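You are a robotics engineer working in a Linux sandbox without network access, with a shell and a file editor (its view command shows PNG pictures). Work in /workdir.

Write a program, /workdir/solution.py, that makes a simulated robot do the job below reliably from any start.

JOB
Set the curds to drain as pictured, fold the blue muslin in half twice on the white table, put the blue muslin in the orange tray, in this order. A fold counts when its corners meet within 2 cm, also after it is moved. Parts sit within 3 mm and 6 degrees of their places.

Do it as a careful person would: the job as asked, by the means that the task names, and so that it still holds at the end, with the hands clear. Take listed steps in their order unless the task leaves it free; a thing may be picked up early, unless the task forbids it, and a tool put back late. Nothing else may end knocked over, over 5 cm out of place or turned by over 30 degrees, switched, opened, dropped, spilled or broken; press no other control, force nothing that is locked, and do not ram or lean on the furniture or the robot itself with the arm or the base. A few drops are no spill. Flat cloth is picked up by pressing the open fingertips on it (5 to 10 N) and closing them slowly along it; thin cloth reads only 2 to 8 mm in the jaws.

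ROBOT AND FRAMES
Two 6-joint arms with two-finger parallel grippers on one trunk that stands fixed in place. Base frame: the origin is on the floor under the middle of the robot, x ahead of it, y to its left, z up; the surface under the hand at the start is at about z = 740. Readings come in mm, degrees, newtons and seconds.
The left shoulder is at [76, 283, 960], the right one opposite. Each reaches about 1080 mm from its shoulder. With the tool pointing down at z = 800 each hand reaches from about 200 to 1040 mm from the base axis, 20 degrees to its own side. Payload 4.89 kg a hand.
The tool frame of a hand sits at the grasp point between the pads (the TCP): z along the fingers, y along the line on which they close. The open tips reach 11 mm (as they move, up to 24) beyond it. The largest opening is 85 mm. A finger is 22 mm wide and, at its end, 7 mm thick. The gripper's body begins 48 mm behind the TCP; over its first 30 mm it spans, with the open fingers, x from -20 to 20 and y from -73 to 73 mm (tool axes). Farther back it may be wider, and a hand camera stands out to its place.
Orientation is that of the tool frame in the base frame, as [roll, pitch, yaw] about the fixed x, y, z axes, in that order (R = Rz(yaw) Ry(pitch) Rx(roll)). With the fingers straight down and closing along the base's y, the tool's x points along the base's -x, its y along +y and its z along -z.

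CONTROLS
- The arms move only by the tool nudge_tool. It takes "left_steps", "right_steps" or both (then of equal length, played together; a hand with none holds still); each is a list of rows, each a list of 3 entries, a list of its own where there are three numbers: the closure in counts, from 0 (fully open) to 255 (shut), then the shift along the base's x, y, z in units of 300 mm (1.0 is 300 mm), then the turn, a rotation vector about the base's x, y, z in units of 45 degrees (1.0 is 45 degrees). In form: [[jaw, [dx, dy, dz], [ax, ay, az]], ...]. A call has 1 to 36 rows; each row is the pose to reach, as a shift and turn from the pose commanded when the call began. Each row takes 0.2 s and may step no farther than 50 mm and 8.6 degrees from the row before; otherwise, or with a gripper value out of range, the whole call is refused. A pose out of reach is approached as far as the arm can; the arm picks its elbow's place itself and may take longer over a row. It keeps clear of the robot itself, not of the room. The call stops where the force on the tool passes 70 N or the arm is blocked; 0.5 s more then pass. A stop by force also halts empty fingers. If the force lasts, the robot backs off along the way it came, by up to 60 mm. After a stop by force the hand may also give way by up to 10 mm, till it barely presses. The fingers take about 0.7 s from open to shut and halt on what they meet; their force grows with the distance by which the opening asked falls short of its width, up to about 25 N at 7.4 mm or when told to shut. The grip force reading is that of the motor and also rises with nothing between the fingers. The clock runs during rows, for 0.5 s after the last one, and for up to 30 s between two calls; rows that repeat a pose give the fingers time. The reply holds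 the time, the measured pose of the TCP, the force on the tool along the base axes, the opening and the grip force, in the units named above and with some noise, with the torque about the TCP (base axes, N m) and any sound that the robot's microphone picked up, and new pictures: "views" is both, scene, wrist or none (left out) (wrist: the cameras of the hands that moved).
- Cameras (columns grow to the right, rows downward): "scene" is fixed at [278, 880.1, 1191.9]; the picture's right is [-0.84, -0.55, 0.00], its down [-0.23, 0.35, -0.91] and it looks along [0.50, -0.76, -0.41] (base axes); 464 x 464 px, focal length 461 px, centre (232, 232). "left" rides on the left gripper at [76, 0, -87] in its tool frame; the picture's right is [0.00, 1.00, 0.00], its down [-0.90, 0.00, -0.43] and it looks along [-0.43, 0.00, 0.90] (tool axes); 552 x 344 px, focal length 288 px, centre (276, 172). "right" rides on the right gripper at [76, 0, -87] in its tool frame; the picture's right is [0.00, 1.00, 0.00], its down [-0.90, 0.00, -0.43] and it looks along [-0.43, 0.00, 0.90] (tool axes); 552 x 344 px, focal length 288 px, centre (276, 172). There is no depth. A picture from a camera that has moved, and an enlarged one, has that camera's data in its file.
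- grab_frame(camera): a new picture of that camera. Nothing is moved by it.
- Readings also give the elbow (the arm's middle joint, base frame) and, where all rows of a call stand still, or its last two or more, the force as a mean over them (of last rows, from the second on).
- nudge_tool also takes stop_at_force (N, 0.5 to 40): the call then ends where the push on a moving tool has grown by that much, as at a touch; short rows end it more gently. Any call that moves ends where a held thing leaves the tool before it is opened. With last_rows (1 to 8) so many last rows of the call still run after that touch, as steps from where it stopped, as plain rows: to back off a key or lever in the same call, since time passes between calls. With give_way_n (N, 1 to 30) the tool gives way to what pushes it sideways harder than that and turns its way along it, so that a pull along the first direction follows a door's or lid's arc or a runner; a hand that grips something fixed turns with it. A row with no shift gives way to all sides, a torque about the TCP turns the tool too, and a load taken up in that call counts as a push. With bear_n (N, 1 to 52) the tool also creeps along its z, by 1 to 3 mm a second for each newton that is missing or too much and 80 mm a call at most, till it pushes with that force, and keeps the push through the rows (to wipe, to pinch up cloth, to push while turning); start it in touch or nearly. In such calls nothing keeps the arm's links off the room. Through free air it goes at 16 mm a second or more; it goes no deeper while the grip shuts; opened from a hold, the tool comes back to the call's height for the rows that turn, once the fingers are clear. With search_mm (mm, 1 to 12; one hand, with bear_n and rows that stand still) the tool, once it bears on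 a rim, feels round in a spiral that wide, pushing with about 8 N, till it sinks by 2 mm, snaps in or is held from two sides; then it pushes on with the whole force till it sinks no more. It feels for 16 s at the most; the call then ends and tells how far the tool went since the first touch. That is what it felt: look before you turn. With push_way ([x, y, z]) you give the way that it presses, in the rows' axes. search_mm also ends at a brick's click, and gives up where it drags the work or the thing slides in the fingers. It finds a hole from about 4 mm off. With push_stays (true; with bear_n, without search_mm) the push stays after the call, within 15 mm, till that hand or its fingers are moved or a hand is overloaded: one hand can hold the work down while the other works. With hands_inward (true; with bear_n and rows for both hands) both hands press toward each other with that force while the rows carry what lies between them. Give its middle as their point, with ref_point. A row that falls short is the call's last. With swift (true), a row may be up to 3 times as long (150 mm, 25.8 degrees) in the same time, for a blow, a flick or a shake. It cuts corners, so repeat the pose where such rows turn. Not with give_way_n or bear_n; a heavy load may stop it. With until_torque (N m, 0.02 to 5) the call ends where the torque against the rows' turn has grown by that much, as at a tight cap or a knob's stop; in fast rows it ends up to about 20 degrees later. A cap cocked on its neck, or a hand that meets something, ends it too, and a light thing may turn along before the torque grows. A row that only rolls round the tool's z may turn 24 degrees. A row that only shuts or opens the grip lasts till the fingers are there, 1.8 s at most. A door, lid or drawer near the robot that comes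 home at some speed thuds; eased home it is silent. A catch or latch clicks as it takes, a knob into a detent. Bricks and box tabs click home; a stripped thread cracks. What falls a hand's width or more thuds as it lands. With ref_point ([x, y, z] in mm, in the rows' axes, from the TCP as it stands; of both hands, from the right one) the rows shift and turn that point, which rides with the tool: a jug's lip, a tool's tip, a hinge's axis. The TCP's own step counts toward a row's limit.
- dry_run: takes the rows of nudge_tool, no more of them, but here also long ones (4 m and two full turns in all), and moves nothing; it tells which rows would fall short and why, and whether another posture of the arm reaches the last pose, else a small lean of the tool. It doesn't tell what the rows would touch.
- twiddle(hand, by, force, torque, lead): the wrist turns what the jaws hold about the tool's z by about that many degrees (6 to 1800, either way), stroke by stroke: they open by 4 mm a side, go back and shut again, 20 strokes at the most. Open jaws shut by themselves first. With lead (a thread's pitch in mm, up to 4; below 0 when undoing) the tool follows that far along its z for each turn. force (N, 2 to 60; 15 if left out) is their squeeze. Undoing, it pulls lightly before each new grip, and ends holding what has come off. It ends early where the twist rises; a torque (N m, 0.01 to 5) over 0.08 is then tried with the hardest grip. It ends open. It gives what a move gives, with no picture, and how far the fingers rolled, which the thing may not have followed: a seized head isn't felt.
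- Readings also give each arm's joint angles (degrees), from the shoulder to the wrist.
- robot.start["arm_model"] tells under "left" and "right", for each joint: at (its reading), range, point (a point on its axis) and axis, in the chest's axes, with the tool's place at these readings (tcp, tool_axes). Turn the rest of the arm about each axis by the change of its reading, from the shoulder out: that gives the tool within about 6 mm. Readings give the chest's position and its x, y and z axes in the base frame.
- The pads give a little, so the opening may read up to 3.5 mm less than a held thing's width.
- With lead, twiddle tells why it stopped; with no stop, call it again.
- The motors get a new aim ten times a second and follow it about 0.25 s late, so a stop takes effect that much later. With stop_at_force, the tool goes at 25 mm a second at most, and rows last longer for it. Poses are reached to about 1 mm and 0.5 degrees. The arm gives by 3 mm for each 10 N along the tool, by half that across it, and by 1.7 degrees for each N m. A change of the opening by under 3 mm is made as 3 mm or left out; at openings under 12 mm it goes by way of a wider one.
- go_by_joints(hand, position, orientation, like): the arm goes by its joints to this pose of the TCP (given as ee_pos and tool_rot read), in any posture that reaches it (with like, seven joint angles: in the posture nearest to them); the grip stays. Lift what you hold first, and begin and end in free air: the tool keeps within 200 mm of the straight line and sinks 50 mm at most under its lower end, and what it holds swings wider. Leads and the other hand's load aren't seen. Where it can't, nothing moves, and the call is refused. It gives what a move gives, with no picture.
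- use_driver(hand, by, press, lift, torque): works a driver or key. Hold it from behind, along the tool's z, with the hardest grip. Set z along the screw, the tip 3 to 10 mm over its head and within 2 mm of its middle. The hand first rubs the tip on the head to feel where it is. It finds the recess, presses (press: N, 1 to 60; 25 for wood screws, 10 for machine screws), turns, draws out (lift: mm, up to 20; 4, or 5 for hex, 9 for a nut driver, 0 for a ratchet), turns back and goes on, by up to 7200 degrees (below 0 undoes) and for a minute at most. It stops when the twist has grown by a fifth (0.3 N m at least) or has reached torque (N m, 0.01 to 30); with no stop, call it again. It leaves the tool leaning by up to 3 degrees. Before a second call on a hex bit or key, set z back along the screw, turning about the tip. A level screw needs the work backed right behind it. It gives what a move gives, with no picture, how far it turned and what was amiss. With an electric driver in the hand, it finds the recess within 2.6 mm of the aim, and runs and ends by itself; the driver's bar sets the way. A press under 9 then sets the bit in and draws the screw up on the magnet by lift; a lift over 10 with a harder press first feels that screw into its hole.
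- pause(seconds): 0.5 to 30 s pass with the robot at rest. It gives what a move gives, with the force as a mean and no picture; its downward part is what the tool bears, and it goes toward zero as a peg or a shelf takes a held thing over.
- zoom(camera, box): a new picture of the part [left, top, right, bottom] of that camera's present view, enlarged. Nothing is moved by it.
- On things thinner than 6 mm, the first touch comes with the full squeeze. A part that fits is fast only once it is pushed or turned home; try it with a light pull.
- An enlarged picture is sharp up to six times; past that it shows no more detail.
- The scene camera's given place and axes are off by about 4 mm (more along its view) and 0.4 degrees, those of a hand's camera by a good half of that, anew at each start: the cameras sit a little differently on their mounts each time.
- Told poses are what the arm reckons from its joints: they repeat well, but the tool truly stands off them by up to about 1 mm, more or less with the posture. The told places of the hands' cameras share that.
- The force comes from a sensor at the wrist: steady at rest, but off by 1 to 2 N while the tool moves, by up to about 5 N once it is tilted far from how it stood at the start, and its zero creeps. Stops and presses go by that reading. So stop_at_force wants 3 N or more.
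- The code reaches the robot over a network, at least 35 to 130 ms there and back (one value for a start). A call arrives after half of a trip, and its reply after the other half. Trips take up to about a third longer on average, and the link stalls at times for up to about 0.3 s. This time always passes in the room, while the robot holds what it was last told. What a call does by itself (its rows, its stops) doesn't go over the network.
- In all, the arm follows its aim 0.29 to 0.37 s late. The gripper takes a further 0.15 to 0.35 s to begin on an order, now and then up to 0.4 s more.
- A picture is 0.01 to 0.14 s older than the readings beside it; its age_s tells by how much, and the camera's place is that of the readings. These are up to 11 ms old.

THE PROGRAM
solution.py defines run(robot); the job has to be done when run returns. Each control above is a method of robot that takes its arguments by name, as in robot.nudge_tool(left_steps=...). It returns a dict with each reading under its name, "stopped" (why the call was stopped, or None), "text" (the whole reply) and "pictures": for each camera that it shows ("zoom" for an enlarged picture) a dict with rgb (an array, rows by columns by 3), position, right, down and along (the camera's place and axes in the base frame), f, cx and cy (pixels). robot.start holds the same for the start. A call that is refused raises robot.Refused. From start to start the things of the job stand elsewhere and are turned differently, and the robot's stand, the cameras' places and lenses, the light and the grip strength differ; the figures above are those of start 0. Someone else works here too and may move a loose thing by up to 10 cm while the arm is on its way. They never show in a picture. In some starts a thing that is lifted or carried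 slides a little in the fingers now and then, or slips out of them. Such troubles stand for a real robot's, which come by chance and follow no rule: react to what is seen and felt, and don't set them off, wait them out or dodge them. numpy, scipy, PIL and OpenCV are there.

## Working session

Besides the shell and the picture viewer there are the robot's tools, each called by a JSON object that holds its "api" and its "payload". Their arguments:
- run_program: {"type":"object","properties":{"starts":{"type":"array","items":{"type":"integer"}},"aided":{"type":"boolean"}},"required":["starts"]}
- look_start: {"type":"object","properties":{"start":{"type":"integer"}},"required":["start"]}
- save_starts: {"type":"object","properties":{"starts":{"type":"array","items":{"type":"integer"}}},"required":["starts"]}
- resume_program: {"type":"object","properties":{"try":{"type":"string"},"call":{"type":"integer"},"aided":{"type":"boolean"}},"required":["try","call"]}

Start 0 reads:
time: 0.0
left_ee_pos: [606.1, 349.7, 984.0]
left_tool_rot: [180.0, 0.0, 180.0]
left_force: [0.0, 0.0, 0.0]
left_ft_torque: [0.0, 0.0, 0.0]
left_grip_width: 85.1
left_grasp_force: 0.0
left_joint angles: [-6.8, 9.9, 0.0, 103.0, 112.9, 90.0, -6.7]
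left_elbow: [133.1, 422.2, 1379.0]
right_ee_pos: [621.3, -262.8, 1053.4]
right_tool_rot: [-180.0, 0.0, -180.0]
right_force: [0.0, 0.0, 0.0]
right_ft_torque: [0.0, 0.0, 0.0]
right_grip_width: 85.1
right_grasp_force: 0.0
right_joint angles: [2.4, 11.4, 0.0, 90.6, 102.0, 90.0, 2.3]
right_elbow: [142.9, -410.0, 1377.0]
chest position: [-0.0, 0.0, 959.9]
chest axes: [[1.0, 0.0, 0.0], [0.0, 1.0, 0.0], [0.0, 0.0, 1.0]]
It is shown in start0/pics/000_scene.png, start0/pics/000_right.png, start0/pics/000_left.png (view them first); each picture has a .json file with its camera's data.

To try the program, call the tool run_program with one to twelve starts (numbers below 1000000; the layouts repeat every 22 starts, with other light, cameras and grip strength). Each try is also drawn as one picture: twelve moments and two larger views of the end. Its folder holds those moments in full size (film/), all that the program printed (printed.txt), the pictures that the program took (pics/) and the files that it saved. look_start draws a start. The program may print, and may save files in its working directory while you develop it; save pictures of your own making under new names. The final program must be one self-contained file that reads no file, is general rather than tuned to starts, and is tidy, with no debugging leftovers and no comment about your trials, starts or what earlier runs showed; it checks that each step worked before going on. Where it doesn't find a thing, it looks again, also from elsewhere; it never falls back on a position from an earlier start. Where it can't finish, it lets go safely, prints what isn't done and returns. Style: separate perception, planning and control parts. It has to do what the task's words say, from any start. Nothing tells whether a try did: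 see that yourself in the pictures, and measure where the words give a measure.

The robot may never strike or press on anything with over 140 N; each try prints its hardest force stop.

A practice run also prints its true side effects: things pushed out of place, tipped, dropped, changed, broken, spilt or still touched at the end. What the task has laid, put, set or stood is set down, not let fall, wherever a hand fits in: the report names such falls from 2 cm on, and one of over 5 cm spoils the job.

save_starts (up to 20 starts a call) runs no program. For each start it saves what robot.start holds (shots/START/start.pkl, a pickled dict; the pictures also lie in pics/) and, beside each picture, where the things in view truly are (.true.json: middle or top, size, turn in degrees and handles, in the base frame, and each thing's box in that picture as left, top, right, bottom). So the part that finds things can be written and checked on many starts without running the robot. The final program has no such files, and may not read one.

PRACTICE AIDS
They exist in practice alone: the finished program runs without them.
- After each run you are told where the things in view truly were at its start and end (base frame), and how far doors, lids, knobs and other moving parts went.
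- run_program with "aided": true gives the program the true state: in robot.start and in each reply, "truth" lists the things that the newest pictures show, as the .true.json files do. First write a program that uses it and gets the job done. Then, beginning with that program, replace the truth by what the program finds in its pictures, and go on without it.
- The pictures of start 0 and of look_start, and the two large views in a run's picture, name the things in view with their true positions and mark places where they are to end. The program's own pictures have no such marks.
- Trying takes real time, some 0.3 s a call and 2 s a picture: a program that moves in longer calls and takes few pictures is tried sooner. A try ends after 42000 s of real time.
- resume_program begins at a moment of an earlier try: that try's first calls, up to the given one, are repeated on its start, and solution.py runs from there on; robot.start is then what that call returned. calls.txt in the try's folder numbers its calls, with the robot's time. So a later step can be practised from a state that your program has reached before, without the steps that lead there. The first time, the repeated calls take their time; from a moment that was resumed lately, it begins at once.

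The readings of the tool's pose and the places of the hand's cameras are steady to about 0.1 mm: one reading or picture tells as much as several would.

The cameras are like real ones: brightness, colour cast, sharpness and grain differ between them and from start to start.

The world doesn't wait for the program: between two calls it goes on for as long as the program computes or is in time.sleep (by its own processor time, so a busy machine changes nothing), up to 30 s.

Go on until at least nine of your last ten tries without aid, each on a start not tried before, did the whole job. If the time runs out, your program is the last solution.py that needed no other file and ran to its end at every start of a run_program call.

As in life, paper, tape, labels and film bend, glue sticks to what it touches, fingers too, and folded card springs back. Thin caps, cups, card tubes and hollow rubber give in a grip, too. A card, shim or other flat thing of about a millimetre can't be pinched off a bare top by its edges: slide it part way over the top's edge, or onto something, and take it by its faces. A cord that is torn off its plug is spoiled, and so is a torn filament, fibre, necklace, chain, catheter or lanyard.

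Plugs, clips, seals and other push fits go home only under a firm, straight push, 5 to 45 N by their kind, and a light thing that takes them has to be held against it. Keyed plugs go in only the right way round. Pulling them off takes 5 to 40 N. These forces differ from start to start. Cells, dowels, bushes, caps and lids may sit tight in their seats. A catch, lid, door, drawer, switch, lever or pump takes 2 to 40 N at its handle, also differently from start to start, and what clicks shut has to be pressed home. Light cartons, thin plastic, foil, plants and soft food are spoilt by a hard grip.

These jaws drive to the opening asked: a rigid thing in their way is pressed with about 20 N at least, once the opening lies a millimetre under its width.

```bash
cd /workdir; ls -laR . | head -50; cat start0/pics/*.json; nproc; free -g; python3 -c "import numpy, scipy, cv2, PIL; print(numpy.__version__, scipy.__version__, cv2.__version__, PIL.__version__)"; python3 --version
```

```text
.:
total 16
drwxr-xr-x  4 agent agent 4096 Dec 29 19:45 .
drwxr-xr-x 22 root  root  4096 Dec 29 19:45 ..
drwxr-xr-x  2 agent agent 4096 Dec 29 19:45 pics
drwxr-xr-x  3 agent agent 4096 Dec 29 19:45 start0

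./pics:
total 8
drwxr-xr-x 2 agent agent 4096 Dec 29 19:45 .
drwxr-xr-x 4 agent agent 4096 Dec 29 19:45 ..

./start0:
total 12
drwxr-xr-x 3 agent agent 4096 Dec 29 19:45 .
drwxr-xr-x 4 agent agent 4096 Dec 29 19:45 ..
drwxr-xr-x 2 agent agent 4096 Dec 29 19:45 pics

./start0/pics:
total 856
drwxr-xr-x 2 agent agent   4096 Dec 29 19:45 .
drwxr-xr-x 3 agent agent   4096 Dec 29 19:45 ..
-rw-r--r-- 1 agent agent    194 Jan  1  1970 000_left.json
-rw-r--r-- 1 agent agent 293990 Jan  1  1970 000_left.png
-rw-r--r-- 1 agent agent    187 Jan  1  1970 000_right.json
-rw-r--r-- 1 agent agent 219917 Jan  1  1970 000_right.png
-rw-r--r-- 1 agent agent    197 Jan  1  1970 000_scene.json
-rw-r--r-- 1 agent agent 336337 Jan  1  1970 000_scene.png
{"position": [530.3, 350.2, 1071.2], "right": [0.0001, 1.0, -0.0005], "down": [0.9031, 0.0002, 0.4294], "along": [0.4294, -0.0004, -0.9031], "f": 287.5, "cx": 276.0, "cy": 172.0, "age_s": 0.083}{"position": [545.2, -262.5, 1139.5], "right": [0.0, 1.0, -0.0002], "down": [0.903, 0.0, 0.4295], "along": [0.4295, -0.0002, -0.903], "f": 287.5, "cx": 276.0, "cy": 172.0, "age_s": 0.072}{"position": [278.0, 880.1, 1191.9], "right": [-0.8381, -0.5456, 0.0], "down": [-0.2252, 0.3459, -0.9109], "along": [0.4969, -0.7634, -0.4127], "f": 461.4, "cx": 232.0, "cy": 232.0, "age_s": 0.082}2
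               total        used        free      shared  buff/cache   available
Mem:               3           0           3           0           0           3
Swap:              0           0           0
2.3.5 1.16.1 4.12.0 12.3.0
Python 3.13.15
```

View /workdir/start0/pics/000_scene.png

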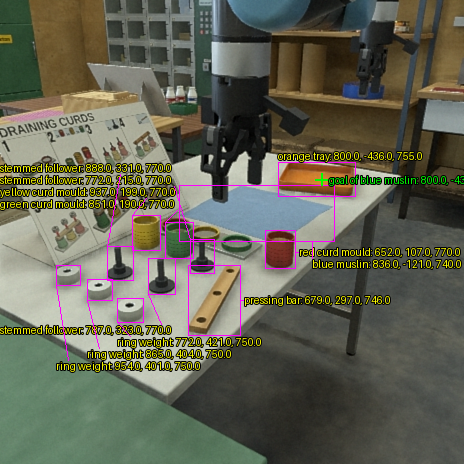

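View /workdir/start0/pics/000_right.png

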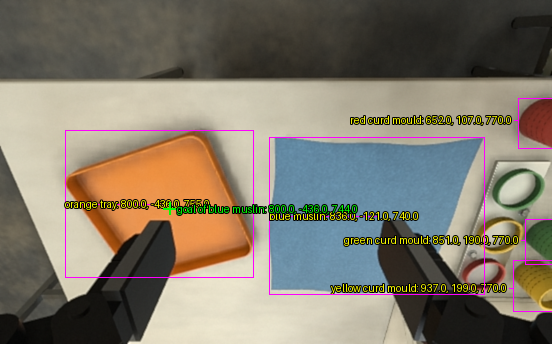

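View /workdir/start0/pics/000_left.png

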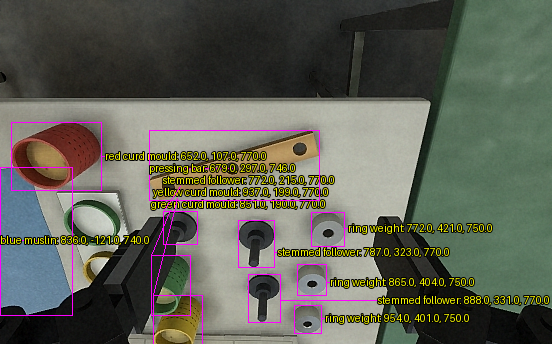

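{"api": "save_starts", "payload": {"starts": [0,1,2,3,4,5,6,7,8,9,10,11]}}

```text
shots/0: start.pkl, pics/000_scene.true.json, pics/000_right.true.json, pics/000_left.true.json
shots/1: start.pkl, pics/000_scene.true.json, pics/000_right.true.json, pics/000_left.true.json
shots/2: start.pkl, pics/000_scene.true.json, pics/000_right.true.json, pics/000_left.true.json
shots/3: start.pkl, pics/000_scene.true.json, pics/000_right.true.json, pics/000_left.true.json
shots/4: start.pkl, pics/000_scene.true.json, pics/000_right.true.json, pics/000_left.true.json
shots/5: start.pkl, pics/000_scene.true.json, pics/000_right.true.json, pics/000_left.true.json
shots/6: start.pkl, pics/000_scene.true.json, pics/000_right.true.json, pics/000_left.true.json
shots/7: start.pkl, pics/000_scene.true.json, pics/000_right.true.json, pics/000_left.true.json
shots/8: start.pkl, pics/000_scene.true.json, pics/000_right.true.json, pics/000_left.true.json
shots/9: start.pkl, pics/000_scene.true.json, pics/000_right.true.json, pics/000_left.true.json
shots/10: start.pkl, pics/000_scene.true.json, pics/000_right.true.json, pics/000_left.true.json
shots/11: start.pkl, pics/000_scene.true.json, pics/000_right.true.json, pics/000_left.true.json
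```

```bash
cd /workdir; cat > solution.py <<'EOF'
from PIL import Image
def run(robot):
    s = robot.start
    for k,v in s.items():
        if k!='pictures': print(k, v)
    r = robot.zoom(camera='scene', box=[0,90,180,270])
    print(r['text'])
    r = robot.zoom(camera='scene', box=[0,100,90,190])
    r = robot.zoom(camera='scene', box=[70,100,160,190])
    r = robot.zoom(camera='scene', box=[20,170,110,260])
    r = robot.zoom(camera='scene', box=[70,150,160,240])
    r = robot.zoom(camera='scene', box=[130,190,300,360])
EOF
```

```text
(no output)
```

{"api": "run_program", "payload": {"starts": [0], "aided": true}}

```text
start 0: the program ran to its end; ended at 0 s after 6 calls; force stops 0; side effects: none; picture: runs/002_start0/film.png
truly, at the start (base frame, mm): green curd mould middle [851.0, 190.0, 770.0], turned -96.0 degrees; stemmed follower middle [787.0, 323.0, 770.0], turned -85.0 degrees; ring weight middle [772.0, 421.0, 750.0], turned -90.0 degrees; yellow curd mould middle [937.0, 199.0, 770.0], turned -91.0 degrees; stemmed follower middle [772.0, 215.0, 770.0], turned -78.0 degrees; ring weight middle [865.0, 404.0, 750.0], turned -60.0 degrees; red curd mould middle [652.0, 107.0, 770.0], turned -90.0 degrees; stemmed follower middle [888.0, 331.0, 770.0], turned -89.0 degrees; ring weight middle [954.0, 401.0, 750.0], turned -82.0 degrees; pressing bar middle [679.0, 297.0, 746.0], turned -73.0 degrees; blue muslin middle [836.0, -121.0, 740.0], its own corners [[681.0, 38.0, 741.0], [678.0, -265.0, 741.0], [982.0, -273.0, 741.0], [984.0, 29.0, 742.0]], 100% lying open; white table top [950.0, -70.0, 740.0], turned -90.0 degrees; cloth tray top [800.0, -436.0, 744.0], turned -72.0 degrees; orange tray middle [800.0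, -436.0, 755.0], turned -72.0 degrees
truly, at the end (base frame, mm): green curd mould middle [851.0, 190.0, 770.0], turned -96.0 degrees; stemmed follower middle [787.0, 323.0, 770.0], turned -85.0 degrees; ring weight middle [772.0, 421.0, 750.0], turned -90.0 degrees; yellow curd mould middle [937.0, 199.0, 770.0], turned -91.0 degrees; stemmed follower middle [772.0, 215.0, 770.0], turned -78.0 degrees; ring weight middle [865.0, 404.0, 750.0], turned -60.0 degrees; red curd mould middle [652.0, 107.0, 770.0], turned -90.0 degrees; stemmed follower middle [888.0, 331.0, 770.0], turned -89.0 degrees; ring weight middle [954.0, 401.0, 750.0], turned -82.0 degrees; pressing bar middle [679.0, 297.0, 746.0], turned -73.0 degrees; blue muslin middle [836.0, -121.0, 740.0], its own corners [[681.0, 38.0, 741.0], [678.0, -265.0, 741.0], [982.0, -273.0, 741.0], [984.0, 29.0, 742.0]], 100% lying open; white table top [950.0, -70.0, 740.0], turned -90.0 degrees; cloth tray top [800.0, -436.0, 744.0], turned -72.0 degrees; orange tray middle [800.0, -436.0, 755.0], turned -72.0 degrees
med follower', 'centre': [888.0, 331.0, 770.0], 'size': [50.0, 50.0, 60.0], 'yaw': -89.0, 'tilt': 0, 'foot_top_z': [740.0, 800.0]}, {'name': 'ring weight', 'centre': [954.0, 401.0, 750.0], 'size': [42.0, 42.0, 20.0], 'yaw': -82.0, 'tilt': 0, 'foot_top_z': [740.0, 760.0]}, {'name': 'pressing bar', 'centre': [679.0, 297.0, 746.0], 'size': [212.0, 30.0, 12.0], 'yaw': -73.0, 'tilt': 0, 'foot_top_z': [740.0, 752.0]}, {'name': 'blue muslin', 'centre': [836.0, -121.0, 740.0], 'corners': [[681.0, 38.0, 741.0], [678.0, -265.0, 741.0], [982.0, -273.0, 741.0], [984.0, 29.0, 742.0]], 'top_z': 742.0, 'own_corners': [[681.0, 38.0, 741.0], [678.0, -265.0, 741.0], [982.0, -273.0, 741.0], [984.0, 29.0, 742.0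]], 'lies_open': 1.0}, {'name': 'white table', 'top': [950.0, -70.0, 740.0], 'size': [1190.0, 690.0], 'yaw': -90.0}, {'name': 'cloth tray', 'top': [800.0, -436.0, 744.0], 'size': [214.0, 214.0], 'yaw': -72.0}, {'name': 'orange tray', 'centre': [800.0, -436.0, 755.0], 'size': [220.0, 220.0, 30.0], 'yaw': -72.0, 'tilt': 0, 'foot_top_z': [740.0, 770.0]}]
arm_model {'left': {'at': [-6.76, 9.9, 0.0, 103.01, 112.91, 89.99, -6.74], 'range': [[-170.0, 170.0], [-95.0, 112.0], [0.0, 0.0], [2.0, 164.0], [-66.0, 273.0], [-170.0, 170.0], [-175.0, 175.0]], 'point': [[60.0, 420.0, 0.0], [76.2, 283.0, 0.0], [76.2, 283.0, 0.0], [133.4, 421.6, 418.7], [492.0, 464.1, 266.1], [506.9, 338.0, 266.1], [606.2, 349.8, 166.1]], 'axis': [[0.0, 0.0, -1.0], [-0.1177, 0.9931, 0.0], [0.0, 0.0, 0.0], [-0.1177, 0.9931, 0.0], [0.1177, -0.9931, 0.0], [0.9931, 0.1177, 0.0], [0.0, 0.0002, 1.0]], 'slides': [False, False, False, False, False, False, False], 'tcp': [606.2, 349.7, 24.0], 'tool_axes': [[-1.0, -0.0003, 0.0], [-0.0003, 1.0, -0.0002], [0.0, -0.0002, -1.0]]}, 'right': {'at': [2.36, 11.36, 0.0, 90.63, 102.01, 90.01, 2.35], 'range': [[-170.0, 170.0], [-95.0, 112.0], [0.0, 0.0], [2.0, 164.0], [-66.0, 273.0], [-170.0, 170.0], [-175.0, 175.0]], 'point': [[60.0, -420.0, 0.0], [54.3, -282.1, 0.0], [54.3, -282.1, 0.0], [143.3, -409.6, 416.7], [526.5, -393.8, 335.3], [521.2, -266.9, 335.3], [621.2, -262.8, 235.3]], 'axis': [[0.0, 0.0, 1.0], [-0.0411, 0.9992, 0.0], [0.0, 0.0, 0.0], [-0.0411, 0.9992, 0.0], [0.0411, -0.9992, 0.0], [-0.9992, -0.0411, -0.0004], [0.0004, -0.0001, -1.0]], 'slides': [False, False, False, False, False, False, False], 'tcp': [621.2, -262.8, 93.3], 'tool_axes': [[-1.0, -0.0002, -0.0004], [-0.0002, 1.0, -0.0001], [0.0004, -0.0001, -1.0]]}}
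2.58 times; it has an f, cx and cy of its own
```

```bash
cd /workdir; ls -R runs/002_start0; cat runs/002_start0/printed.txt | head -40; cat runs/002_start0/calls.txt; cat shots/0/pics/000_scene.true.json
```

```text
runs/002_start0:
calls.txt
film
film.png
pics
printed.txt
solution.py

runs/002_start0/film:
00_0s.png
01_0s.png
02_0s.png
03_0s.png
04_0s.png
05_0s.png
06_0s.png
07_0s.png
08_0s.png
09_0s.png
10_0s.png
11_0s.png

runs/002_start0/pics:
000_left.json
000_left.png
000_right.json
000_right.png
000_scene.json
000_scene.png
001_zoom.json
001_zoom.png
002_zoom.json
002_zoom.png
003_zoom.json
003_zoom.png
004_zoom.json
004_zoom.png
005_zoom.json
005_zoom.png
006_zoom.json
006_zoom.png
stopped None
text time: 0.0
left_ee_pos: [606.1, 349.7, 984.0]
left_tool_rot: [180.0, 0.0, 180.0]
left_force: [0.0, 0.0, 0.0]
left_ft_torque: [0.0, 0.0, 0.0]
left_grip_width: 85.1
left_grasp_force: 0.0
left_joint angles: [-6.8, 9.9, 0.0, 103.0, 112.9, 90.0, -6.7]
left_elbow: [133.1, 422.2, 1379.0]
right_ee_pos: [621.3, -262.8, 1053.4]
right_tool_rot: [-180.0, 0.0, -180.0]
right_force: [0.0, 0.0, 0.0]
right_ft_torque: [0.0, 0.0, 0.0]
right_grip_width: 85.1
right_grasp_force: 0.0
right_joint angles: [2.4, 11.4, 0.0, 90.6, 102.0, 90.0, 2.3]
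right_elbow: [142.9, -410.0, 1377.0]
chest position: [-0.0, 0.0, 959.9]
chest axes: [[1.0, 0.0, 0.0], [0.0, 1.0, 0.0], [0.0, 0.0, 1.0]]
time 0.0
left_ee_pos [606.1, 349.7, 984.0]
left_tool_rot [180.0, 0.0, 180.0]
left_force [0.0, 0.0, 0.0]
left_ft_torque [0.0, 0.0, 0.0]
left_grip_width 85.1
left_grasp_force 0.0
left_joint angles [-6.8, 9.9, 0.0, 103.0, 112.9, 90.0, -6.7]
left_elbow [133.1, 422.2, 1379.0]
right_ee_pos [621.3, -262.8, 1053.4]
right_tool_rot [-180.0, 0.0, -180.0]
right_force [0.0, 0.0, 0.0]
right_ft_torque [0.0, 0.0, 0.0]
right_grip_width 85.1
right_grasp_force 0.0
right_joint angles [2.4, 11.4, 0.0, 90.6, 102.0, 90.0, 2.3]
right_elbow [142.9, -410.0, 1377.0]
chest position [-0.0, 0.0, 959.9]
chest axes [[1.0, 0.0, 0.0], [0.0, 1.0, 0.0], [0.0, 0.0, 1.0]]
truth [{'name': 'green curd mould', 'centre': [851.0, 190.0, 770.0], 'size': [58.0, 58.0, 60.0], 'yaw': -96.0, 'tilt': 0, 'foot_top_z': [740.0, 800.0]}, {'name': 'stemmed follower', 'centre': [787.0, 323.0, 770.0], 'size': [50.0, 50.0, 60.0], 'yaw': -85.0, 'tilt': 0, 'foot_top_z': [740.0, 800.0]}, {'name': 'ring weight', 'centre': [772.0, 421.0, 750.0], 'size': [42.0, 42.0, 20.0], 'yaw': -90.0, 'tilt': 0, 'foot_top_z': [740.0, 760.0]}, {'name': 'yellow curd mould', 'centre': [937.0, 199.0, 770.0], 'size': [58.0, 58.0, 60.0], 'yaw': -91.0, 'tilt': 0, 'foot_top_z': [740.0, 800.0]}, {'name': 'stemmed follower', 'centre': [772.0, 215.0, 770.0], 'size': [50.0, 50.0, 60.0], 'yaw': -78.0, 'tilt': 0, 'foot_top_z': [740.0, 800.0]}, {'name': 'ring weight', 'centre': [865.0, 404.0, 750.0], 'size': [42.0, 42.0, 20.0], 'yaw': -60.0, 'tilt': 0, 'foot_top_z': [740.0, 760.0]}, {'name': 'red curd mould', 'centre': [652.0, 107.0, 770.0], 'size': [58.0, 58.0, 60.0], 'yaw': -90.0, 'tilt': 0, 'foot_top_z': [740.0, 800.0]}, {'name':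 'stemmed follower', 'centre': [888.0, 331.0, 770.0], 'size': [50.0, 50.0, 60.0], 'yaw': -89.0, 'tilt': 0, 'foot_top_z': [740.0, 800.0]}, {'name': 'ring weight', 'centre': [954.0, 401.0, 750.0], 'size': [42.0, 42.0, 20.0], 'yaw': -82.0, 'tilt': 0, 'foot_top_z': [740.0, 760.0]}, {'name': 'pressing bar', 'centre': [679.0, 297.0, 746.0], 'size': [212.0, 30.0, 12.0], 'yaw': -73.0, 'tilt': 0, 'foot_top_z': [740.0, 752.0]}, {'name': 'blue muslin', 'centre': [836.0, -121.0, 740.0], 'corners': [[681.0, 38.0, 741.0], [678.0, -265.0, 741.0], [982.0, -273.0, 741.0], [984.0, 29.0, 742.0]], 'top_z': 742.0, 'own_corners': [[681.0, 38.0, 741.0], [678.0, -265.0, 741.0], [982.0, -273.0, 741.0], [984.0, 29.0, 742.0]], 'lies_open': 1.0}, {'name': 'white table', 'top': [950.0, -70.0, 740.0], 'size': [1190.0, 690.0], 'yaw': -90.0}, {'name': 'cloth tray', 'top': [800.0, -436.0, 744.0], 'size': [214.0, 214.0], 'yaw': -72.0}, {'name': 'orange tray', 'centre': [800.0, -436.0, 755.0], 'size': [220.0, 220.0, 30.0], 'yaw': -72.0, 'tilt': 0, 'foot_top_z': [740.0, 770.0]}]
1 0.1 s zoom
2 0.1 s zoom
3 0.2 s zoom
4 0.3 s zoom
5 0.3 s zoom
6 0.4 s zoom
{"time_s": 0.0, "things": [{"name": "green curd mould", "centre": [851.0, 190.0, 770.0], "size": [58.0, 58.0, 60.0], "yaw": -96.0, "tilt": 0, "foot_top_z": [740.0, 800.0], "box": [165, 222, 193, 258]}, {"name": "stemmed follower", "centre": [787.0, 323.0, 770.0], "size": [50.0, 50.0, 60.0], "yaw": -85.0, "tilt": 0, "foot_top_z": [740.0, 800.0], "box": [148, 258, 175, 294]}, {"name": "ring weight", "centre": [772.0, 421.0, 750.0], "size": [42.0, 42.0, 20.0], "yaw": -90.0, "tilt": 0, "foot_top_z": [740.0, 760.0], "box": [117, 298, 143, 322]}, {"name": "yellow curd mould", "centre": [937.0, 199.0, 770.0], "size": [58.0, 58.0, 60.0], "yaw": -91.0, "tilt": 0,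 "foot_top_z": [740.0, 800.0], "box": [132, 215, 160, 250]}, {"name": "stemmed follower", "centre": [772.0, 215.0, 770.0], "size": [50.0, 50.0, 60.0], "yaw": -78.0, "tilt": 0, "foot_top_z": [740.0, 800.0], "box": [190, 239, 214, 273]}, {"name": "ring weight", "centre": [865.0, 404.0, 750.0], "size": [42.0, 42.0, 20.0], "yaw": -60.0, "tilt": 0, "foot_top_z": [740.0, 760.0], "box": [87, 279, 112, 300]}, {"name": "red curd mould", "centre": [652.0, 107.0, 770.0], "size": [58.0, 58.0, 60.0], "yaw": -90.0, "tilt": 0, "foot_top_z": [740.0, 800.0], "box": [265, 230, 295, 268]}, {"name": "stemmed follower", "centre": [888.0, 331.0, 770.0], "size": [50.0, 50.0, 60.0], "yaw": -89.0, "tilt": 0, "foot_top_z": [740.0, 800.0], "box": [107, 246, 133, 280]}, {"name": "ring weight", "centre": [954.0, 401.0, 750.0], "size": [42.0, 42.0, 20.0], "yaw": -82.0, "tilt": 0, "foot_top_z": [740.0, 760.0], "box": [56, 265, 80, 285]}, {"name": "pressing bar", "centre": [679.0, 297.0, 746.0], "size": [212.0, 30.0, 12.0], "yaw": -73.0, "tilt": 0, "foot_top_z": [740.0, 752.0], "box": [188, 265, 240, 335]}, {"name": "blue muslin", "centre": [836.0, -121.0, 740.0], "corners": [[681.0, 38.0, 741.0], [678.0, -265.0, 741.0], [982.0, -273.0, 741.0], [984.0, 29.0, 742.0]], "top_z": 742.0, "own_corners": [[681.0, 38.0, 741.0], [678.0, -265.0, 741.0], [982.0, -273.0, 741.0], [984.0, 29.0, 742.0]], "lies_open": 1.0, "box": [179, 185, 334, 241]}, {"name": "white table", "top": [950.0, -70.0, 740.0], "size": [1190.0, 690.0], "yaw": -90.0}, {"name": "cloth tray", "top": [800.0, -436.0, 744.0], "size": [214.0, 214.0], "yaw": -72.0}, {"name": "orange tray", "centre": [800.0, -436.0, 755.0], "size": [220.0, 220.0, 30.0], "yaw": -72.0, "tilt": 0, "foot_top_z": [740.0, 770.0], "box": [278, 162, 355, 196]}]}
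```

View /workdir/runs/002_start0/pics/001_zoom.png

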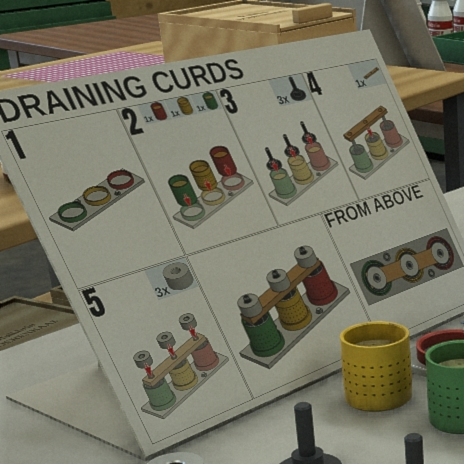

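View /workdir/runs/002_start0/pics/006_zoom.png

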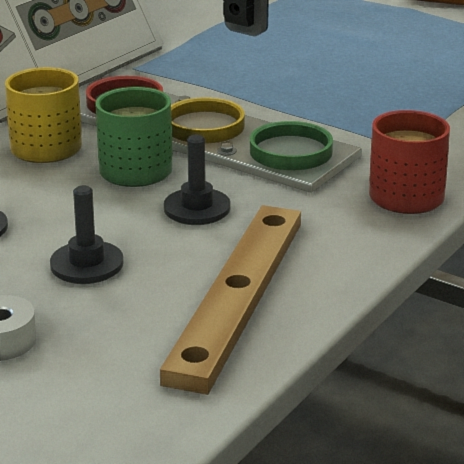

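View /workdir/runs/002_start0/film.png

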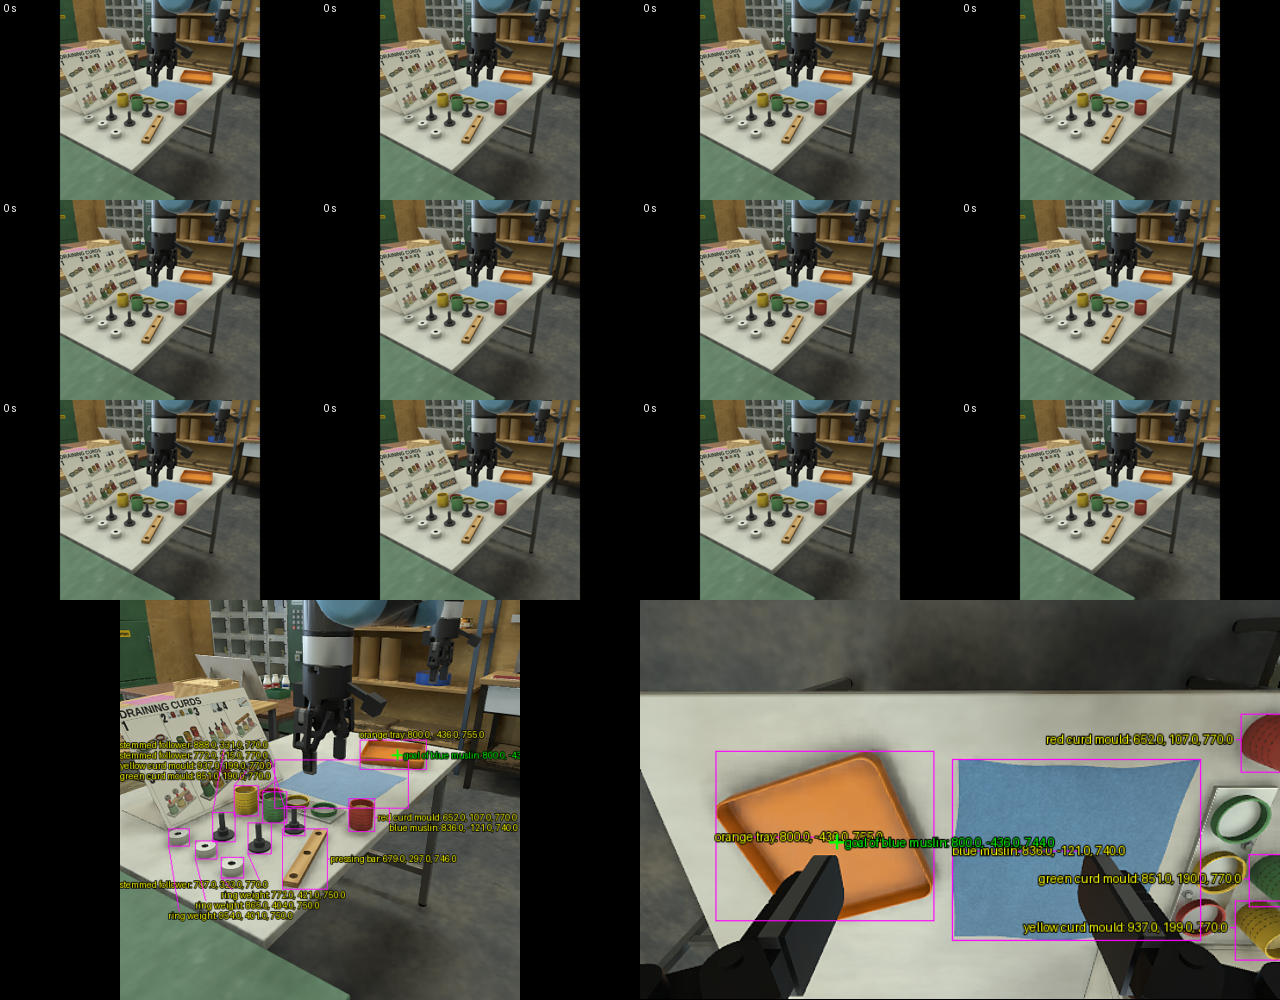

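{"api": "save_starts", "payload": {"starts": [12,13,14,15]}}

```text
shots/12: start.pkl, pics/000_scene.true.json, pics/000_right.true.json, pics/000_left.true.json
shots/13: start.pkl, pics/000_scene.true.json, pics/000_right.true.json, pics/000_left.true.json
shots/14: start.pkl, pics/000_scene.true.json, pics/000_right.true.json, pics/000_left.true.json
shots/15: start.pkl, pics/000_scene.true.json, pics/000_right.true.json, pics/000_left.true.json
```

```bash
cd /workdir; mkdir -p dev; cat > dev/mont.py <<'EOF'
import pickle, sys, numpy as np
from PIL import Image
def load(i): return pickle.load(open(f'/workdir/shots/{i}/start.pkl','rb'))
if __name__=='__main__':
    ids=[int(a) for a in sys.argv[2:]]
    W=Image.new('RGB',(464+552*2,464*len(ids)))
    for n,i in enumerate(ids):
        s=load(i)
        W.paste(Image.fromarray(s['pictures']['scene']['rgb']),(0,464*n))
        W.paste(Image.fromarray(s['pictures']['right']['rgb']),(464,464*n))
        W.paste(Image.fromarray(s['pictures']['left']['rgb']),(464+552,464*n))
    W.save(sys.argv[1])
EOF
python3 dev/mont.py dev/m1.png 1 2 3; python3 dev/mont.py dev/m2.png 4 5 6;python3 dev/mont.py dev/m3.png 7 8 9
python3 - <<'EOF'
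import json,glob,pickle
for i in range(12):
    s=pickle.load(open(f'/workdir/shots/{i}/start.pkl','rb'))
    print('---',i,s['left_ee_pos'],s['left_tool_rot'],s['right_ee_pos'],s['right_tool_rot'],s['chest position'], s['pictures']['scene']['position'])
    seen={}
    for c in ['scene','left','right']:
        for t in json.load(open(f'/workdir/shots/{i}/pics/000_{c}.true.json'))['things']:
            seen[(t['name'],tuple(t.get('centre',t.get('top'))))]=t
    for k in sorted(seen):
        t=seen[k]; print('  ',k,t.get('size'),t.get('yaw'),t.get('own_corners',''))
EOF
```

```text
--- 0 [606.1, 349.7, 984.0] [180.0, 0.0, 180.0] [621.3, -262.8, 1053.4] [-180.0, 0.0, -180.0] [-0.0, 0.0, 959.9] [ 278.   880.1 1191.9]
   ('blue muslin', (836.0, -121.0, 740.0)) None None [[681.0, 38.0, 741.0], [678.0, -265.0, 741.0], [982.0, -273.0, 741.0], [984.0, 29.0, 742.0]]
   ('cloth tray', (800.0, -436.0, 744.0)) [214.0, 214.0] -72.0 
   ('green curd mould', (851.0, 190.0, 770.0)) [58.0, 58.0, 60.0] -96.0 
   ('orange tray', (800.0, -436.0, 755.0)) [220.0, 220.0, 30.0] -72.0 
   ('pressing bar', (679.0, 297.0, 746.0)) [212.0, 30.0, 12.0] -73.0 
   ('red curd mould', (652.0, 107.0, 770.0)) [58.0, 58.0, 60.0] -90.0 
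   ('ring weight', (772.0, 421.0, 750.0)) [42.0, 42.0, 20.0] -90.0 
   ('ring weight', (865.0, 404.0, 750.0)) [42.0, 42.0, 20.0] -60.0 
   ('ring weight', (954.0, 401.0, 750.0)) [42.0, 42.0, 20.0] -82.0 
   ('stemmed follower', (772.0, 215.0, 770.0)) [50.0, 50.0, 60.0] -78.0 
   ('stemmed follower', (787.0, 323.0, 770.0)) [50.0, 50.0, 60.0] -85.0 
   ('stemmed follower', (888.0, 331.0, 770.0)) [50.0, 50.0, 60.0] -89.0 
   ('white table', (950.0, -70.0, 740.0)) [1190.0, 690.0] -90.0 
   ('yellow curd mould', (937.0, 199.0, 770.0)) [58.0, 58.0, 60.0] -91.0 
--- 1 [642.7, 390.2, 1005.1] [-180.0, 0.0, -180.0] [541.1, -144.0, 1068.5] [179.9, -0.1, -180.0] [-0.0, 0.1, 960.1] [ 528.3 1010.2 1190.4]
   ('blue muslin', (836.0, -121.0, 740.0)) None None [[681.0, 38.0, 741.0], [678.0, -265.0, 741.0], [982.0, -273.0, 741.0], [984.0, 29.0, 742.0]]
   ('cloth tray', (919.0, -432.0, 744.0)) [214.0, 214.0] -94.0 
   ('green curd mould', (849.0, 198.0, 770.0)) [58.0, 58.0, 60.0] -85.0 
   ('pressing bar', (657.0, 266.0, 746.0)) [212.0, 30.0, 12.0] -92.0 
   ('red curd mould', (758.0, 185.0, 770.0)) [58.0, 58.0, 60.0] -64.0 
   ('ring weight', (759.0, 383.0, 750.0)) [42.0, 42.0, 20.0] -80.0 
   ('ring weight', (845.0, 362.0, 750.0)) [42.0, 42.0, 20.0] -90.0 
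   ('ring weight', (954.0, 367.0, 750.0)) [42.0, 42.0, 20.0] -109.0 
   ('stemmed follower', (720.0, 286.0, 770.0)) [50.0, 50.0, 60.0] -89.0 
   ('stemmed follower', (790.0, 273.0, 770.0)) [50.0, 50.0, 60.0] -89.0 
   ('stemmed follower', (916.0, 291.0, 770.0)) [50.0, 50.0, 60.0] -80.0 
   ('white table', (950.0, -70.0, 740.0)) [1190.0, 690.0] -90.0 
   ('yellow curd mould', (942.0, 202.0, 770.0)) [58.0, 58.0, 60.0] -111.0 
--- 2 [623.0, 270.4, 1009.7] [179.9, 0.1, 180.0] [534.1, -169.3, 1014.6] [180.0, 0.0, 179.9] [-0.1, 0.0, 960.1] [  448.9 -1046.4  1361.6]
   ('blue muslin', (836.0, -121.0, 740.0)) None None [[681.0, 38.0, 741.0], [678.0, -265.0, 741.0], [982.0, -273.0, 741.0], [984.0, 29.0, 742.0]]
   ('cloth tray', (947.0, -468.0, 744.0)) [214.0, 214.0] -124.0 
   ('green curd mould', (851.0, 185.0, 770.0)) [58.0, 58.0, 60.0] -101.0 
   ('pressing bar', (689.0, 309.0, 746.0)) [212.0, 30.0, 12.0] -84.0 
   ('red curd mould', (676.0, 99.0, 770.0)) [58.0, 58.0, 60.0] -75.0 
   ('ring weight', (766.0, 361.0, 750.0)) [42.0, 42.0, 20.0] -80.0 
   ('ring weight', (844.0, 393.0, 750.0)) [42.0, 42.0, 20.0] -66.0 
   ('ring weight', (936.0, 370.0, 750.0)) [42.0, 42.0, 20.0] -78.0 
   ('stemmed follower', (767.0, 240.0, 770.0)) [50.0, 50.0, 60.0] -111.0 
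   ('stemmed follower', (842.0, 299.0, 770.0)) [50.0, 50.0, 60.0] -86.0 
   ('stemmed follower', (952.0, 295.0, 770.0)) [50.0, 50.0, 60.0] -97.0 
   ('white table', (950.0, -70.0, 740.0)) [1190.0, 690.0] -90.0 
   ('yellow curd mould', (939.0, 213.0, 770.0)) [58.0, 58.0, 60.0] -82.0 
--- 3 [690.0, 405.7, 1002.3] [-180.0, 0.0, -180.0] [532.2, -175.3, 1047.7] [180.0, -0.1, -180.0] [-0.1, -0.1, 959.9] [  209.9 -1388.5  1200.1]
   ('blue muslin', (836.0, -121.0, 740.0)) None None [[681.0, 38.0, 741.0], [678.0, -265.0, 741.0], [982.0, -273.0, 741.0], [984.0, 29.0, 742.0]]
   ('cloth tray', (867.0, -447.0, 744.0)) [214.0, 214.0] -114.0 
   ('green curd mould', (847.0, 181.0, 770.0)) [58.0, 58.0, 60.0] -78.0 
   ('mustard portion', (600.0, 765.0, 752.0)) [53.0, 53.0, 24.0] -90.0 
   ('old wedge', (717.0, 764.0, 752.0)) [83.0, 53.0, 24.0] 10.0 
   ('pressing bar', (682.0, 245.0, 746.0)) [212.0, 30.0, 12.0] -85.0 
   ('red curd mould', (752.0, 192.0, 770.0)) [58.0, 58.0, 60.0] -90.0 
   ('ring weight', (766.0, 387.0, 750.0)) [42.0, 42.0, 20.0] -63.0 
   ('ring weight', (855.0, 408.0, 750.0)) [42.0, 42.0, 20.0] -119.0 
   ('ring weight', (956.0, 383.0, 750.0)) [42.0, 42.0, 20.0] -77.0 
   ('stemmed follower', (749.0, 284.0, 770.0)) [50.0, 50.0, 60.0] -84.0 
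   ('stemmed follower', (874.0, 311.0, 770.0)) [50.0, 50.0, 60.0] -86.0 
   ('stemmed follower', (1021.0, 283.0, 770.0)) [50.0, 50.0, 60.0] -80.0 
   ('white table', (950.0, -70.0, 740.0)) [1190.0, 690.0] -90.0 
   ('yellow curd mould', (938.0, 202.0, 770.0)) [58.0, 58.0, 60.0] -104.0 
--- 4 [687.7, 326.9, 993.6] [-180.0, 0.1, -180.0] [546.8, -122.4, 1088.7] [179.9, 0.0, 180.0] [0.2, 0.2, 960.0] [ 565.9  989.9 1270.5]
   ('blue muslin', (836.0, -121.0, 740.0)) None None [[681.0, 38.0, 741.0], [678.0, -265.0, 741.0], [982.0, -273.0, 741.0], [984.0, 30.0, 742.0]]
   ('cloth tray', (872.0, -462.0, 744.0)) [214.0, 214.0] -65.0 
   ('green curd mould', (850.0, 182.0, 770.0)) [58.0, 58.0, 60.0] -93.0 
   ('pressing bar', (661.0, 228.0, 746.0)) [212.0, 30.0, 12.0] -76.0 
   ('red curd mould', (765.0, 194.0, 770.0)) [58.0, 58.0, 60.0] -88.0 
   ('ring weight', (841.0, 433.0, 750.0)) [42.0, 42.0, 20.0] -109.0 
   ('ring weight', (864.0, 361.0, 750.0)) [42.0, 42.0, 20.0] -74.0 
   ('ring weight', (970.0, 400.0, 750.0)) [42.0, 42.0, 20.0] -108.0 
   ('stemmed follower', (752.0, 331.0, 770.0)) [50.0, 50.0, 60.0] -62.0 
   ('stemmed follower', (855.0, 262.0, 770.0)) [50.0, 50.0, 60.0] -91.0 
   ('stemmed follower', (945.0, 280.0, 770.0)) [50.0, 50.0, 60.0] -70.0 
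   ('white table', (950.0, -70.0, 740.0)) [1190.0, 690.0] -90.0 
   ('yellow curd mould', (941.0, 187.0, 770.0)) [58.0, 58.0, 60.0] -105.0 
--- 5 [560.9, 331.1, 1034.7] [180.0, 0.0, -179.9] [657.4, -205.3, 1048.5] [179.9, 0.1, 179.9] [0.1, 0.0, 959.9] [-302.8 1873.2 1642.7]
   ('blue muslin', (836.0, -121.0, 740.0)) None None [[681.0, 38.0, 741.0], [678.0, -265.0, 741.0], [982.0, -273.0, 741.0], [984.0, 29.0, 742.0]]
   ('cloth tray', (883.0, -441.0, 744.0)) [214.0, 214.0] -122.0 
   ('green curd mould', (851.0, 174.0, 770.0)) [58.0, 58.0, 60.0] -85.0 
   ('orange tray', (883.0, -441.0, 755.0)) [220.0, 220.0, 30.0] -122.0 
   ('pressing bar', (651.0, 303.0, 746.0)) [212.0, 30.0, 12.0] -95.0 
   ('red curd mould', (756.0, 189.0, 770.0)) [58.0, 58.0, 60.0] -116.0 
   ('ring weight', (817.0, 431.0, 750.0)) [42.0, 42.0, 20.0] -87.0 
   ('ring weight', (877.0, 357.0, 750.0)) [42.0, 42.0, 20.0] -95.0 
   ('ring weight', (957.0, 356.0, 750.0)) [42.0, 42.0, 20.0] -86.0 
   ('stemmed follower', (766.0, 305.0, 770.0)) [50.0, 50.0, 60.0] -88.0 
   ('stemmed follower', (853.0, 277.0, 770.0)) [50.0, 50.0, 60.0] -88.0 
   ('stemmed follower', (937.0, 280.0, 770.0)) [50.0, 50.0, 60.0] -80.0 
   ('white table', (950.0, -70.0, 740.0)) [1190.0, 690.0] -90.0 
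   ('yellow curd mould', (956.0, 181.0, 770.0)) [58.0, 58.0, 60.0] -68.0 
--- 6 [376.4, 645.6, 1020.6] [180.0, 0.0, 179.9] [519.4, -210.9, 1045.5] [180.0, 0.0, -180.0] [-0.1, 0.1, 959.9] [ 526.5 1170.3 1239. ]
   ('blue muslin', (836.0, -121.0, 740.0)) None None [[681.0, 38.0, 741.0], [678.0, -265.0, 741.0], [982.0, -273.0, 741.0], [984.0, 29.0, 742.0]]
   ('cloth tray', (820.0, -440.0, 744.0)) [214.0, 214.0] -105.0 
   ('green curd mould', (840.0, 195.0, 770.0)) [58.0, 58.0, 60.0] -87.0 
   ('mustard portion', (600.0, 765.0, 752.0)) [53.0, 53.0, 24.0] -90.0 
   ('pressing bar', (661.0, 225.0, 746.0)) [212.0, 30.0, 12.0] -87.0 
   ('red curd mould', (761.0, 195.0, 770.0)) [58.0, 58.0, 60.0] -80.0 
   ('ring weight', (783.0, 402.0, 750.0)) [42.0, 42.0, 20.0] -92.0 
   ('ring weight', (867.0, 416.0, 750.0)) [42.0, 42.0, 20.0] -71.0 
   ('ring weight', (962.0, 377.0, 750.0)) [42.0, 42.0, 20.0] -114.0 
   ('stemmed follower', (778.0, 302.0, 770.0)) [50.0, 50.0, 60.0] -106.0 
   ('stemmed follower', (878.0, 339.0, 770.0)) [50.0, 50.0, 60.0] -91.0 
   ('stemmed follower', (938.0, 259.0, 770.0)) [50.0, 50.0, 60.0] -90.0 
   ('white table', (950.0, -70.0, 740.0)) [1190.0, 690.0] -90.0 
   ('yellow curd mould', (949.0, 184.0, 770.0)) [58.0, 58.0, 60.0] -100.0 
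--- 7 [515.3, 328.5, 1007.0] [-180.0, 0.0, -180.0] [619.5, -192.8, 1032.1] [-180.0, 0.0, 180.0] [0.0, -0.1, 960.0] [ 571.7 1018.2 1207.9]
   ('blue muslin', (836.0, -121.0, 740.0)) None None [[681.0, 38.0, 741.0], [678.0, -265.0, 741.0], [982.0, -273.0, 741.0], [984.0, 29.0, 742.0]]
   ('cloth tray', (937.0, -432.0, 744.0)) [214.0, 214.0] -76.0 
   ('green curd mould', (847.0, 216.0, 770.0)) [58.0, 58.0, 60.0] -88.0 
   ('pressing bar', (686.0, 258.0, 746.0)) [212.0, 30.0, 12.0] -93.0 
   ('red curd mould', (660.0, 95.0, 770.0)) [58.0, 58.0, 60.0] -75.0 
   ('ring weight', (756.0, 361.0, 750.0)) [42.0, 42.0, 20.0] -81.0 
   ('ring weight', (864.0, 441.0, 750.0)) [42.0, 42.0, 20.0] -77.0 
   ('ring weight', (921.0, 378.0, 750.0)) [42.0, 42.0, 20.0] -90.0 
   ('stemmed follower', (755.0, 280.0, 770.0)) [50.0, 50.0, 60.0] -100.0 
   ('stemmed follower', (857.0, 341.0, 770.0)) [50.0, 50.0, 60.0] -81.0 
   ('stemmed follower', (1011.0, 325.0, 770.0)) [50.0, 50.0, 60.0] -99.0 
   ('white table', (950.0, -70.0, 740.0)) [1190.0, 690.0] -90.0 
   ('yellow curd mould', (936.0, 212.0, 770.0)) [58.0, 58.0, 60.0] -105.0 
--- 8 [675.8, 423.0, 1035.9] [-179.9, -0.1, -179.9] [549.2, -113.0, 1064.3] [180.0, 0.0, 179.9] [0.1, 0.1, 959.9] [-136.6 1011.1 1234.4]
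   ('blue muslin', (836.0, -121.0, 740.0)) None None [[681.0, 38.0, 741.0], [678.0, -265.0, 741.0], [982.0, -273.0, 741.0], [984.0, 29.0, 742.0]]
   ('cloth tray', (786.0, -426.0, 744.0)) [214.0, 214.0] -103.0 
   ('green curd mould', (840.0, 215.0, 770.0)) [58.0, 58.0, 60.0] -90.0 
   ('old wedge', (717.0, 764.0, 752.0)) [83.0, 53.0, 24.0] 10.0 
   ('pressing bar', (666.0, 274.0, 746.0)) [212.0, 30.0, 12.0] -93.0 
   ('red curd mould', (752.0, 208.0, 770.0)) [58.0, 58.0, 60.0] -106.0 
   ('ring weight', (791.0, 405.0, 750.0)) [42.0, 42.0, 20.0] -107.0 
   ('ring weight', (855.0, 388.0, 750.0)) [42.0, 42.0, 20.0] -91.0 
   ('ring weight', (929.0, 385.0, 750.0)) [42.0, 42.0, 20.0] -115.0 
   ('stemmed follower', (771.0, 309.0, 770.0)) [50.0, 50.0, 60.0] -79.0 
   ('stemmed follower', (854.0, 304.0, 770.0)) [50.0, 50.0, 60.0] -89.0 
   ('stemmed follower', (962.0, 296.0, 770.0)) [50.0, 50.0, 60.0] -91.0 
   ('white table', (950.0, -70.0, 740.0)) [1190.0, 690.0] -90.0 
   ('yellow curd mould', (938.0, 185.0, 770.0)) [58.0, 58.0, 60.0] -110.0 
--- 9 [369.4, 643.1, 1055.4] [-180.0, -0.1, -180.0] [618.4, -148.6, 1017.9] [180.0, 0.0, 180.0] [0.1, 0.1, 960.1] [ 274.9 1019.1 1383.7]
   ('blue muslin', (836.0, -121.0, 740.0)) None None [[681.0, 38.0, 741.0], [678.0, -265.0, 741.0], [982.0, -273.0, 741.0], [984.0, 29.0, 742.0]]
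   ('cloth tray', (873.0, -448.0, 744.0)) [214.0, 214.0] -76.0 
   ('green curd mould', (847.0, 211.0, 770.0)) [58.0, 58.0, 60.0] -101.0 
   ('mustard portion', (600.0, 765.0, 752.0)) [53.0, 53.0, 24.0] -90.0 
   ('pressing bar', (657.0, 274.0, 746.0)) [212.0, 30.0, 12.0] -100.0 
   ('red curd mould', (663.0, 91.0, 770.0)) [58.0, 58.0, 60.0] -89.0 
   ('ring weight', (807.0, 405.0, 750.0)) [42.0, 42.0, 20.0] -82.0 
   ('ring weight', (883.0, 439.0, 750.0)) [42.0, 42.0, 20.0] -85.0 
   ('ring weight', (920.0, 363.0, 750.0)) [42.0, 42.0, 20.0] -70.0 
   ('stemmed follower', (758.0, 229.0, 770.0)) [50.0, 50.0, 60.0] -94.0 
   ('stemmed follower', (819.0, 326.0, 770.0)) [50.0, 50.0, 60.0] -100.0 
   ('stemmed follower', (960.0, 285.0, 770.0)) [50.0, 50.0, 60.0] -85.0 
   ('white table', (950.0, -70.0, 740.0)) [1190.0, 690.0] -90.0 
   ('yellow curd mould', (959.0, 184.0, 770.0)) [58.0, 58.0, 60.0] -78.0 
--- 10 [652.2, 351.2, 1089.9] [180.0, 0.0, 180.0] [546.3, -124.8, 1034.6] [179.9, 0.0, 180.0] [-0.0, 0.1, 960.1] [ 224.6  794.6 1294.8]
   ('blue muslin', (836.0, -121.0, 740.0)) None None [[681.0, 38.0, 741.0], [678.0, -265.0, 741.0], [982.0, -273.0, 741.0], [984.0, 29.0, 742.0]]
   ('cloth tray', (800.0, -442.0, 744.0)) [214.0, 214.0] -120.0 
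   ('green curd mould', (854.0, 186.0, 770.0)) [58.0, 58.0, 60.0] -90.0 
   ('pressing bar', (634.0, 242.0, 746.0)) [212.0, 30.0, 12.0] -91.0 
   ('red curd mould', (755.0, 205.0, 770.0)) [58.0, 58.0, 60.0] -89.0 
   ('ring weight', (783.0, 366.0, 750.0)) [42.0, 42.0, 20.0] -81.0 
   ('ring weight', (848.0, 442.0, 750.0)) [42.0, 42.0, 20.0] -80.0 
   ('ring weight', (957.0, 375.0, 750.0)) [42.0, 42.0, 20.0] -82.0 
   ('stemmed follower', (781.0, 291.0, 770.0)) [50.0, 50.0, 60.0] -109.0 
   ('stemmed follower', (861.0, 289.0, 770.0)) [50.0, 50.0, 60.0] -99.0 
   ('stemmed follower', (955.0, 281.0, 770.0)) [50.0, 50.0, 60.0] -83.0 
   ('white table', (950.0, -70.0, 740.0)) [1190.0, 690.0] -90.0 
   ('yellow curd mould', (950.0, 187.0, 770.0)) [58.0, 58.0, 60.0] -105.0 
--- 11 [619.2, 328.6, 1038.8] [180.0, 0.0, 180.0] [540.3, -148.4, 1032.9] [180.0, 0.0, -180.0] [0.0, 0.1, 960.0] [ -231.1 -1083.9  1125.8]
   ('blue muslin', (836.0, -121.0, 740.0)) None None [[681.0, 38.0, 741.0], [678.0, -265.0, 741.0], [982.0, -273.0, 741.0], [984.0, 29.0, 742.0]]
   ('cloth tray', (846.0, -437.0, 744.0)) [214.0, 214.0] -125.0 
   ('green curd mould', (847.0, 177.0, 770.0)) [58.0, 58.0, 60.0] -102.0 
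   ('pressing bar', (665.0, 287.0, 746.0)) [212.0, 30.0, 12.0] -103.0 
   ('red curd mould', (752.0, 218.0, 770.0)) [58.0, 58.0, 60.0] -98.0 
   ('ring weight', (760.0, 368.0, 750.0)) [42.0, 42.0, 20.0] -81.0 
   ('ring weight', (823.0, 436.0, 750.0)) [42.0, 42.0, 20.0] -67.0 
   ('ring weight', (950.0, 411.0, 750.0)) [42.0, 42.0, 20.0] -82.0 
   ('stemmed follower', (771.0, 298.0, 770.0)) [50.0, 50.0, 60.0] -83.0 
   ('stemmed follower', (854.0, 266.0, 770.0)) [50.0, 50.0, 60.0] -86.0 
   ('stemmed follower', (957.0, 306.0, 770.0)) [50.0, 50.0, 60.0] -71.0 
   ('white table', (950.0, -70.0, 740.0)) [1190.0, 690.0] -90.0 
   ('yellow curd mould', (931.0, 188.0, 770.0)) [58.0, 58.0, 60.0] -95.0 
```

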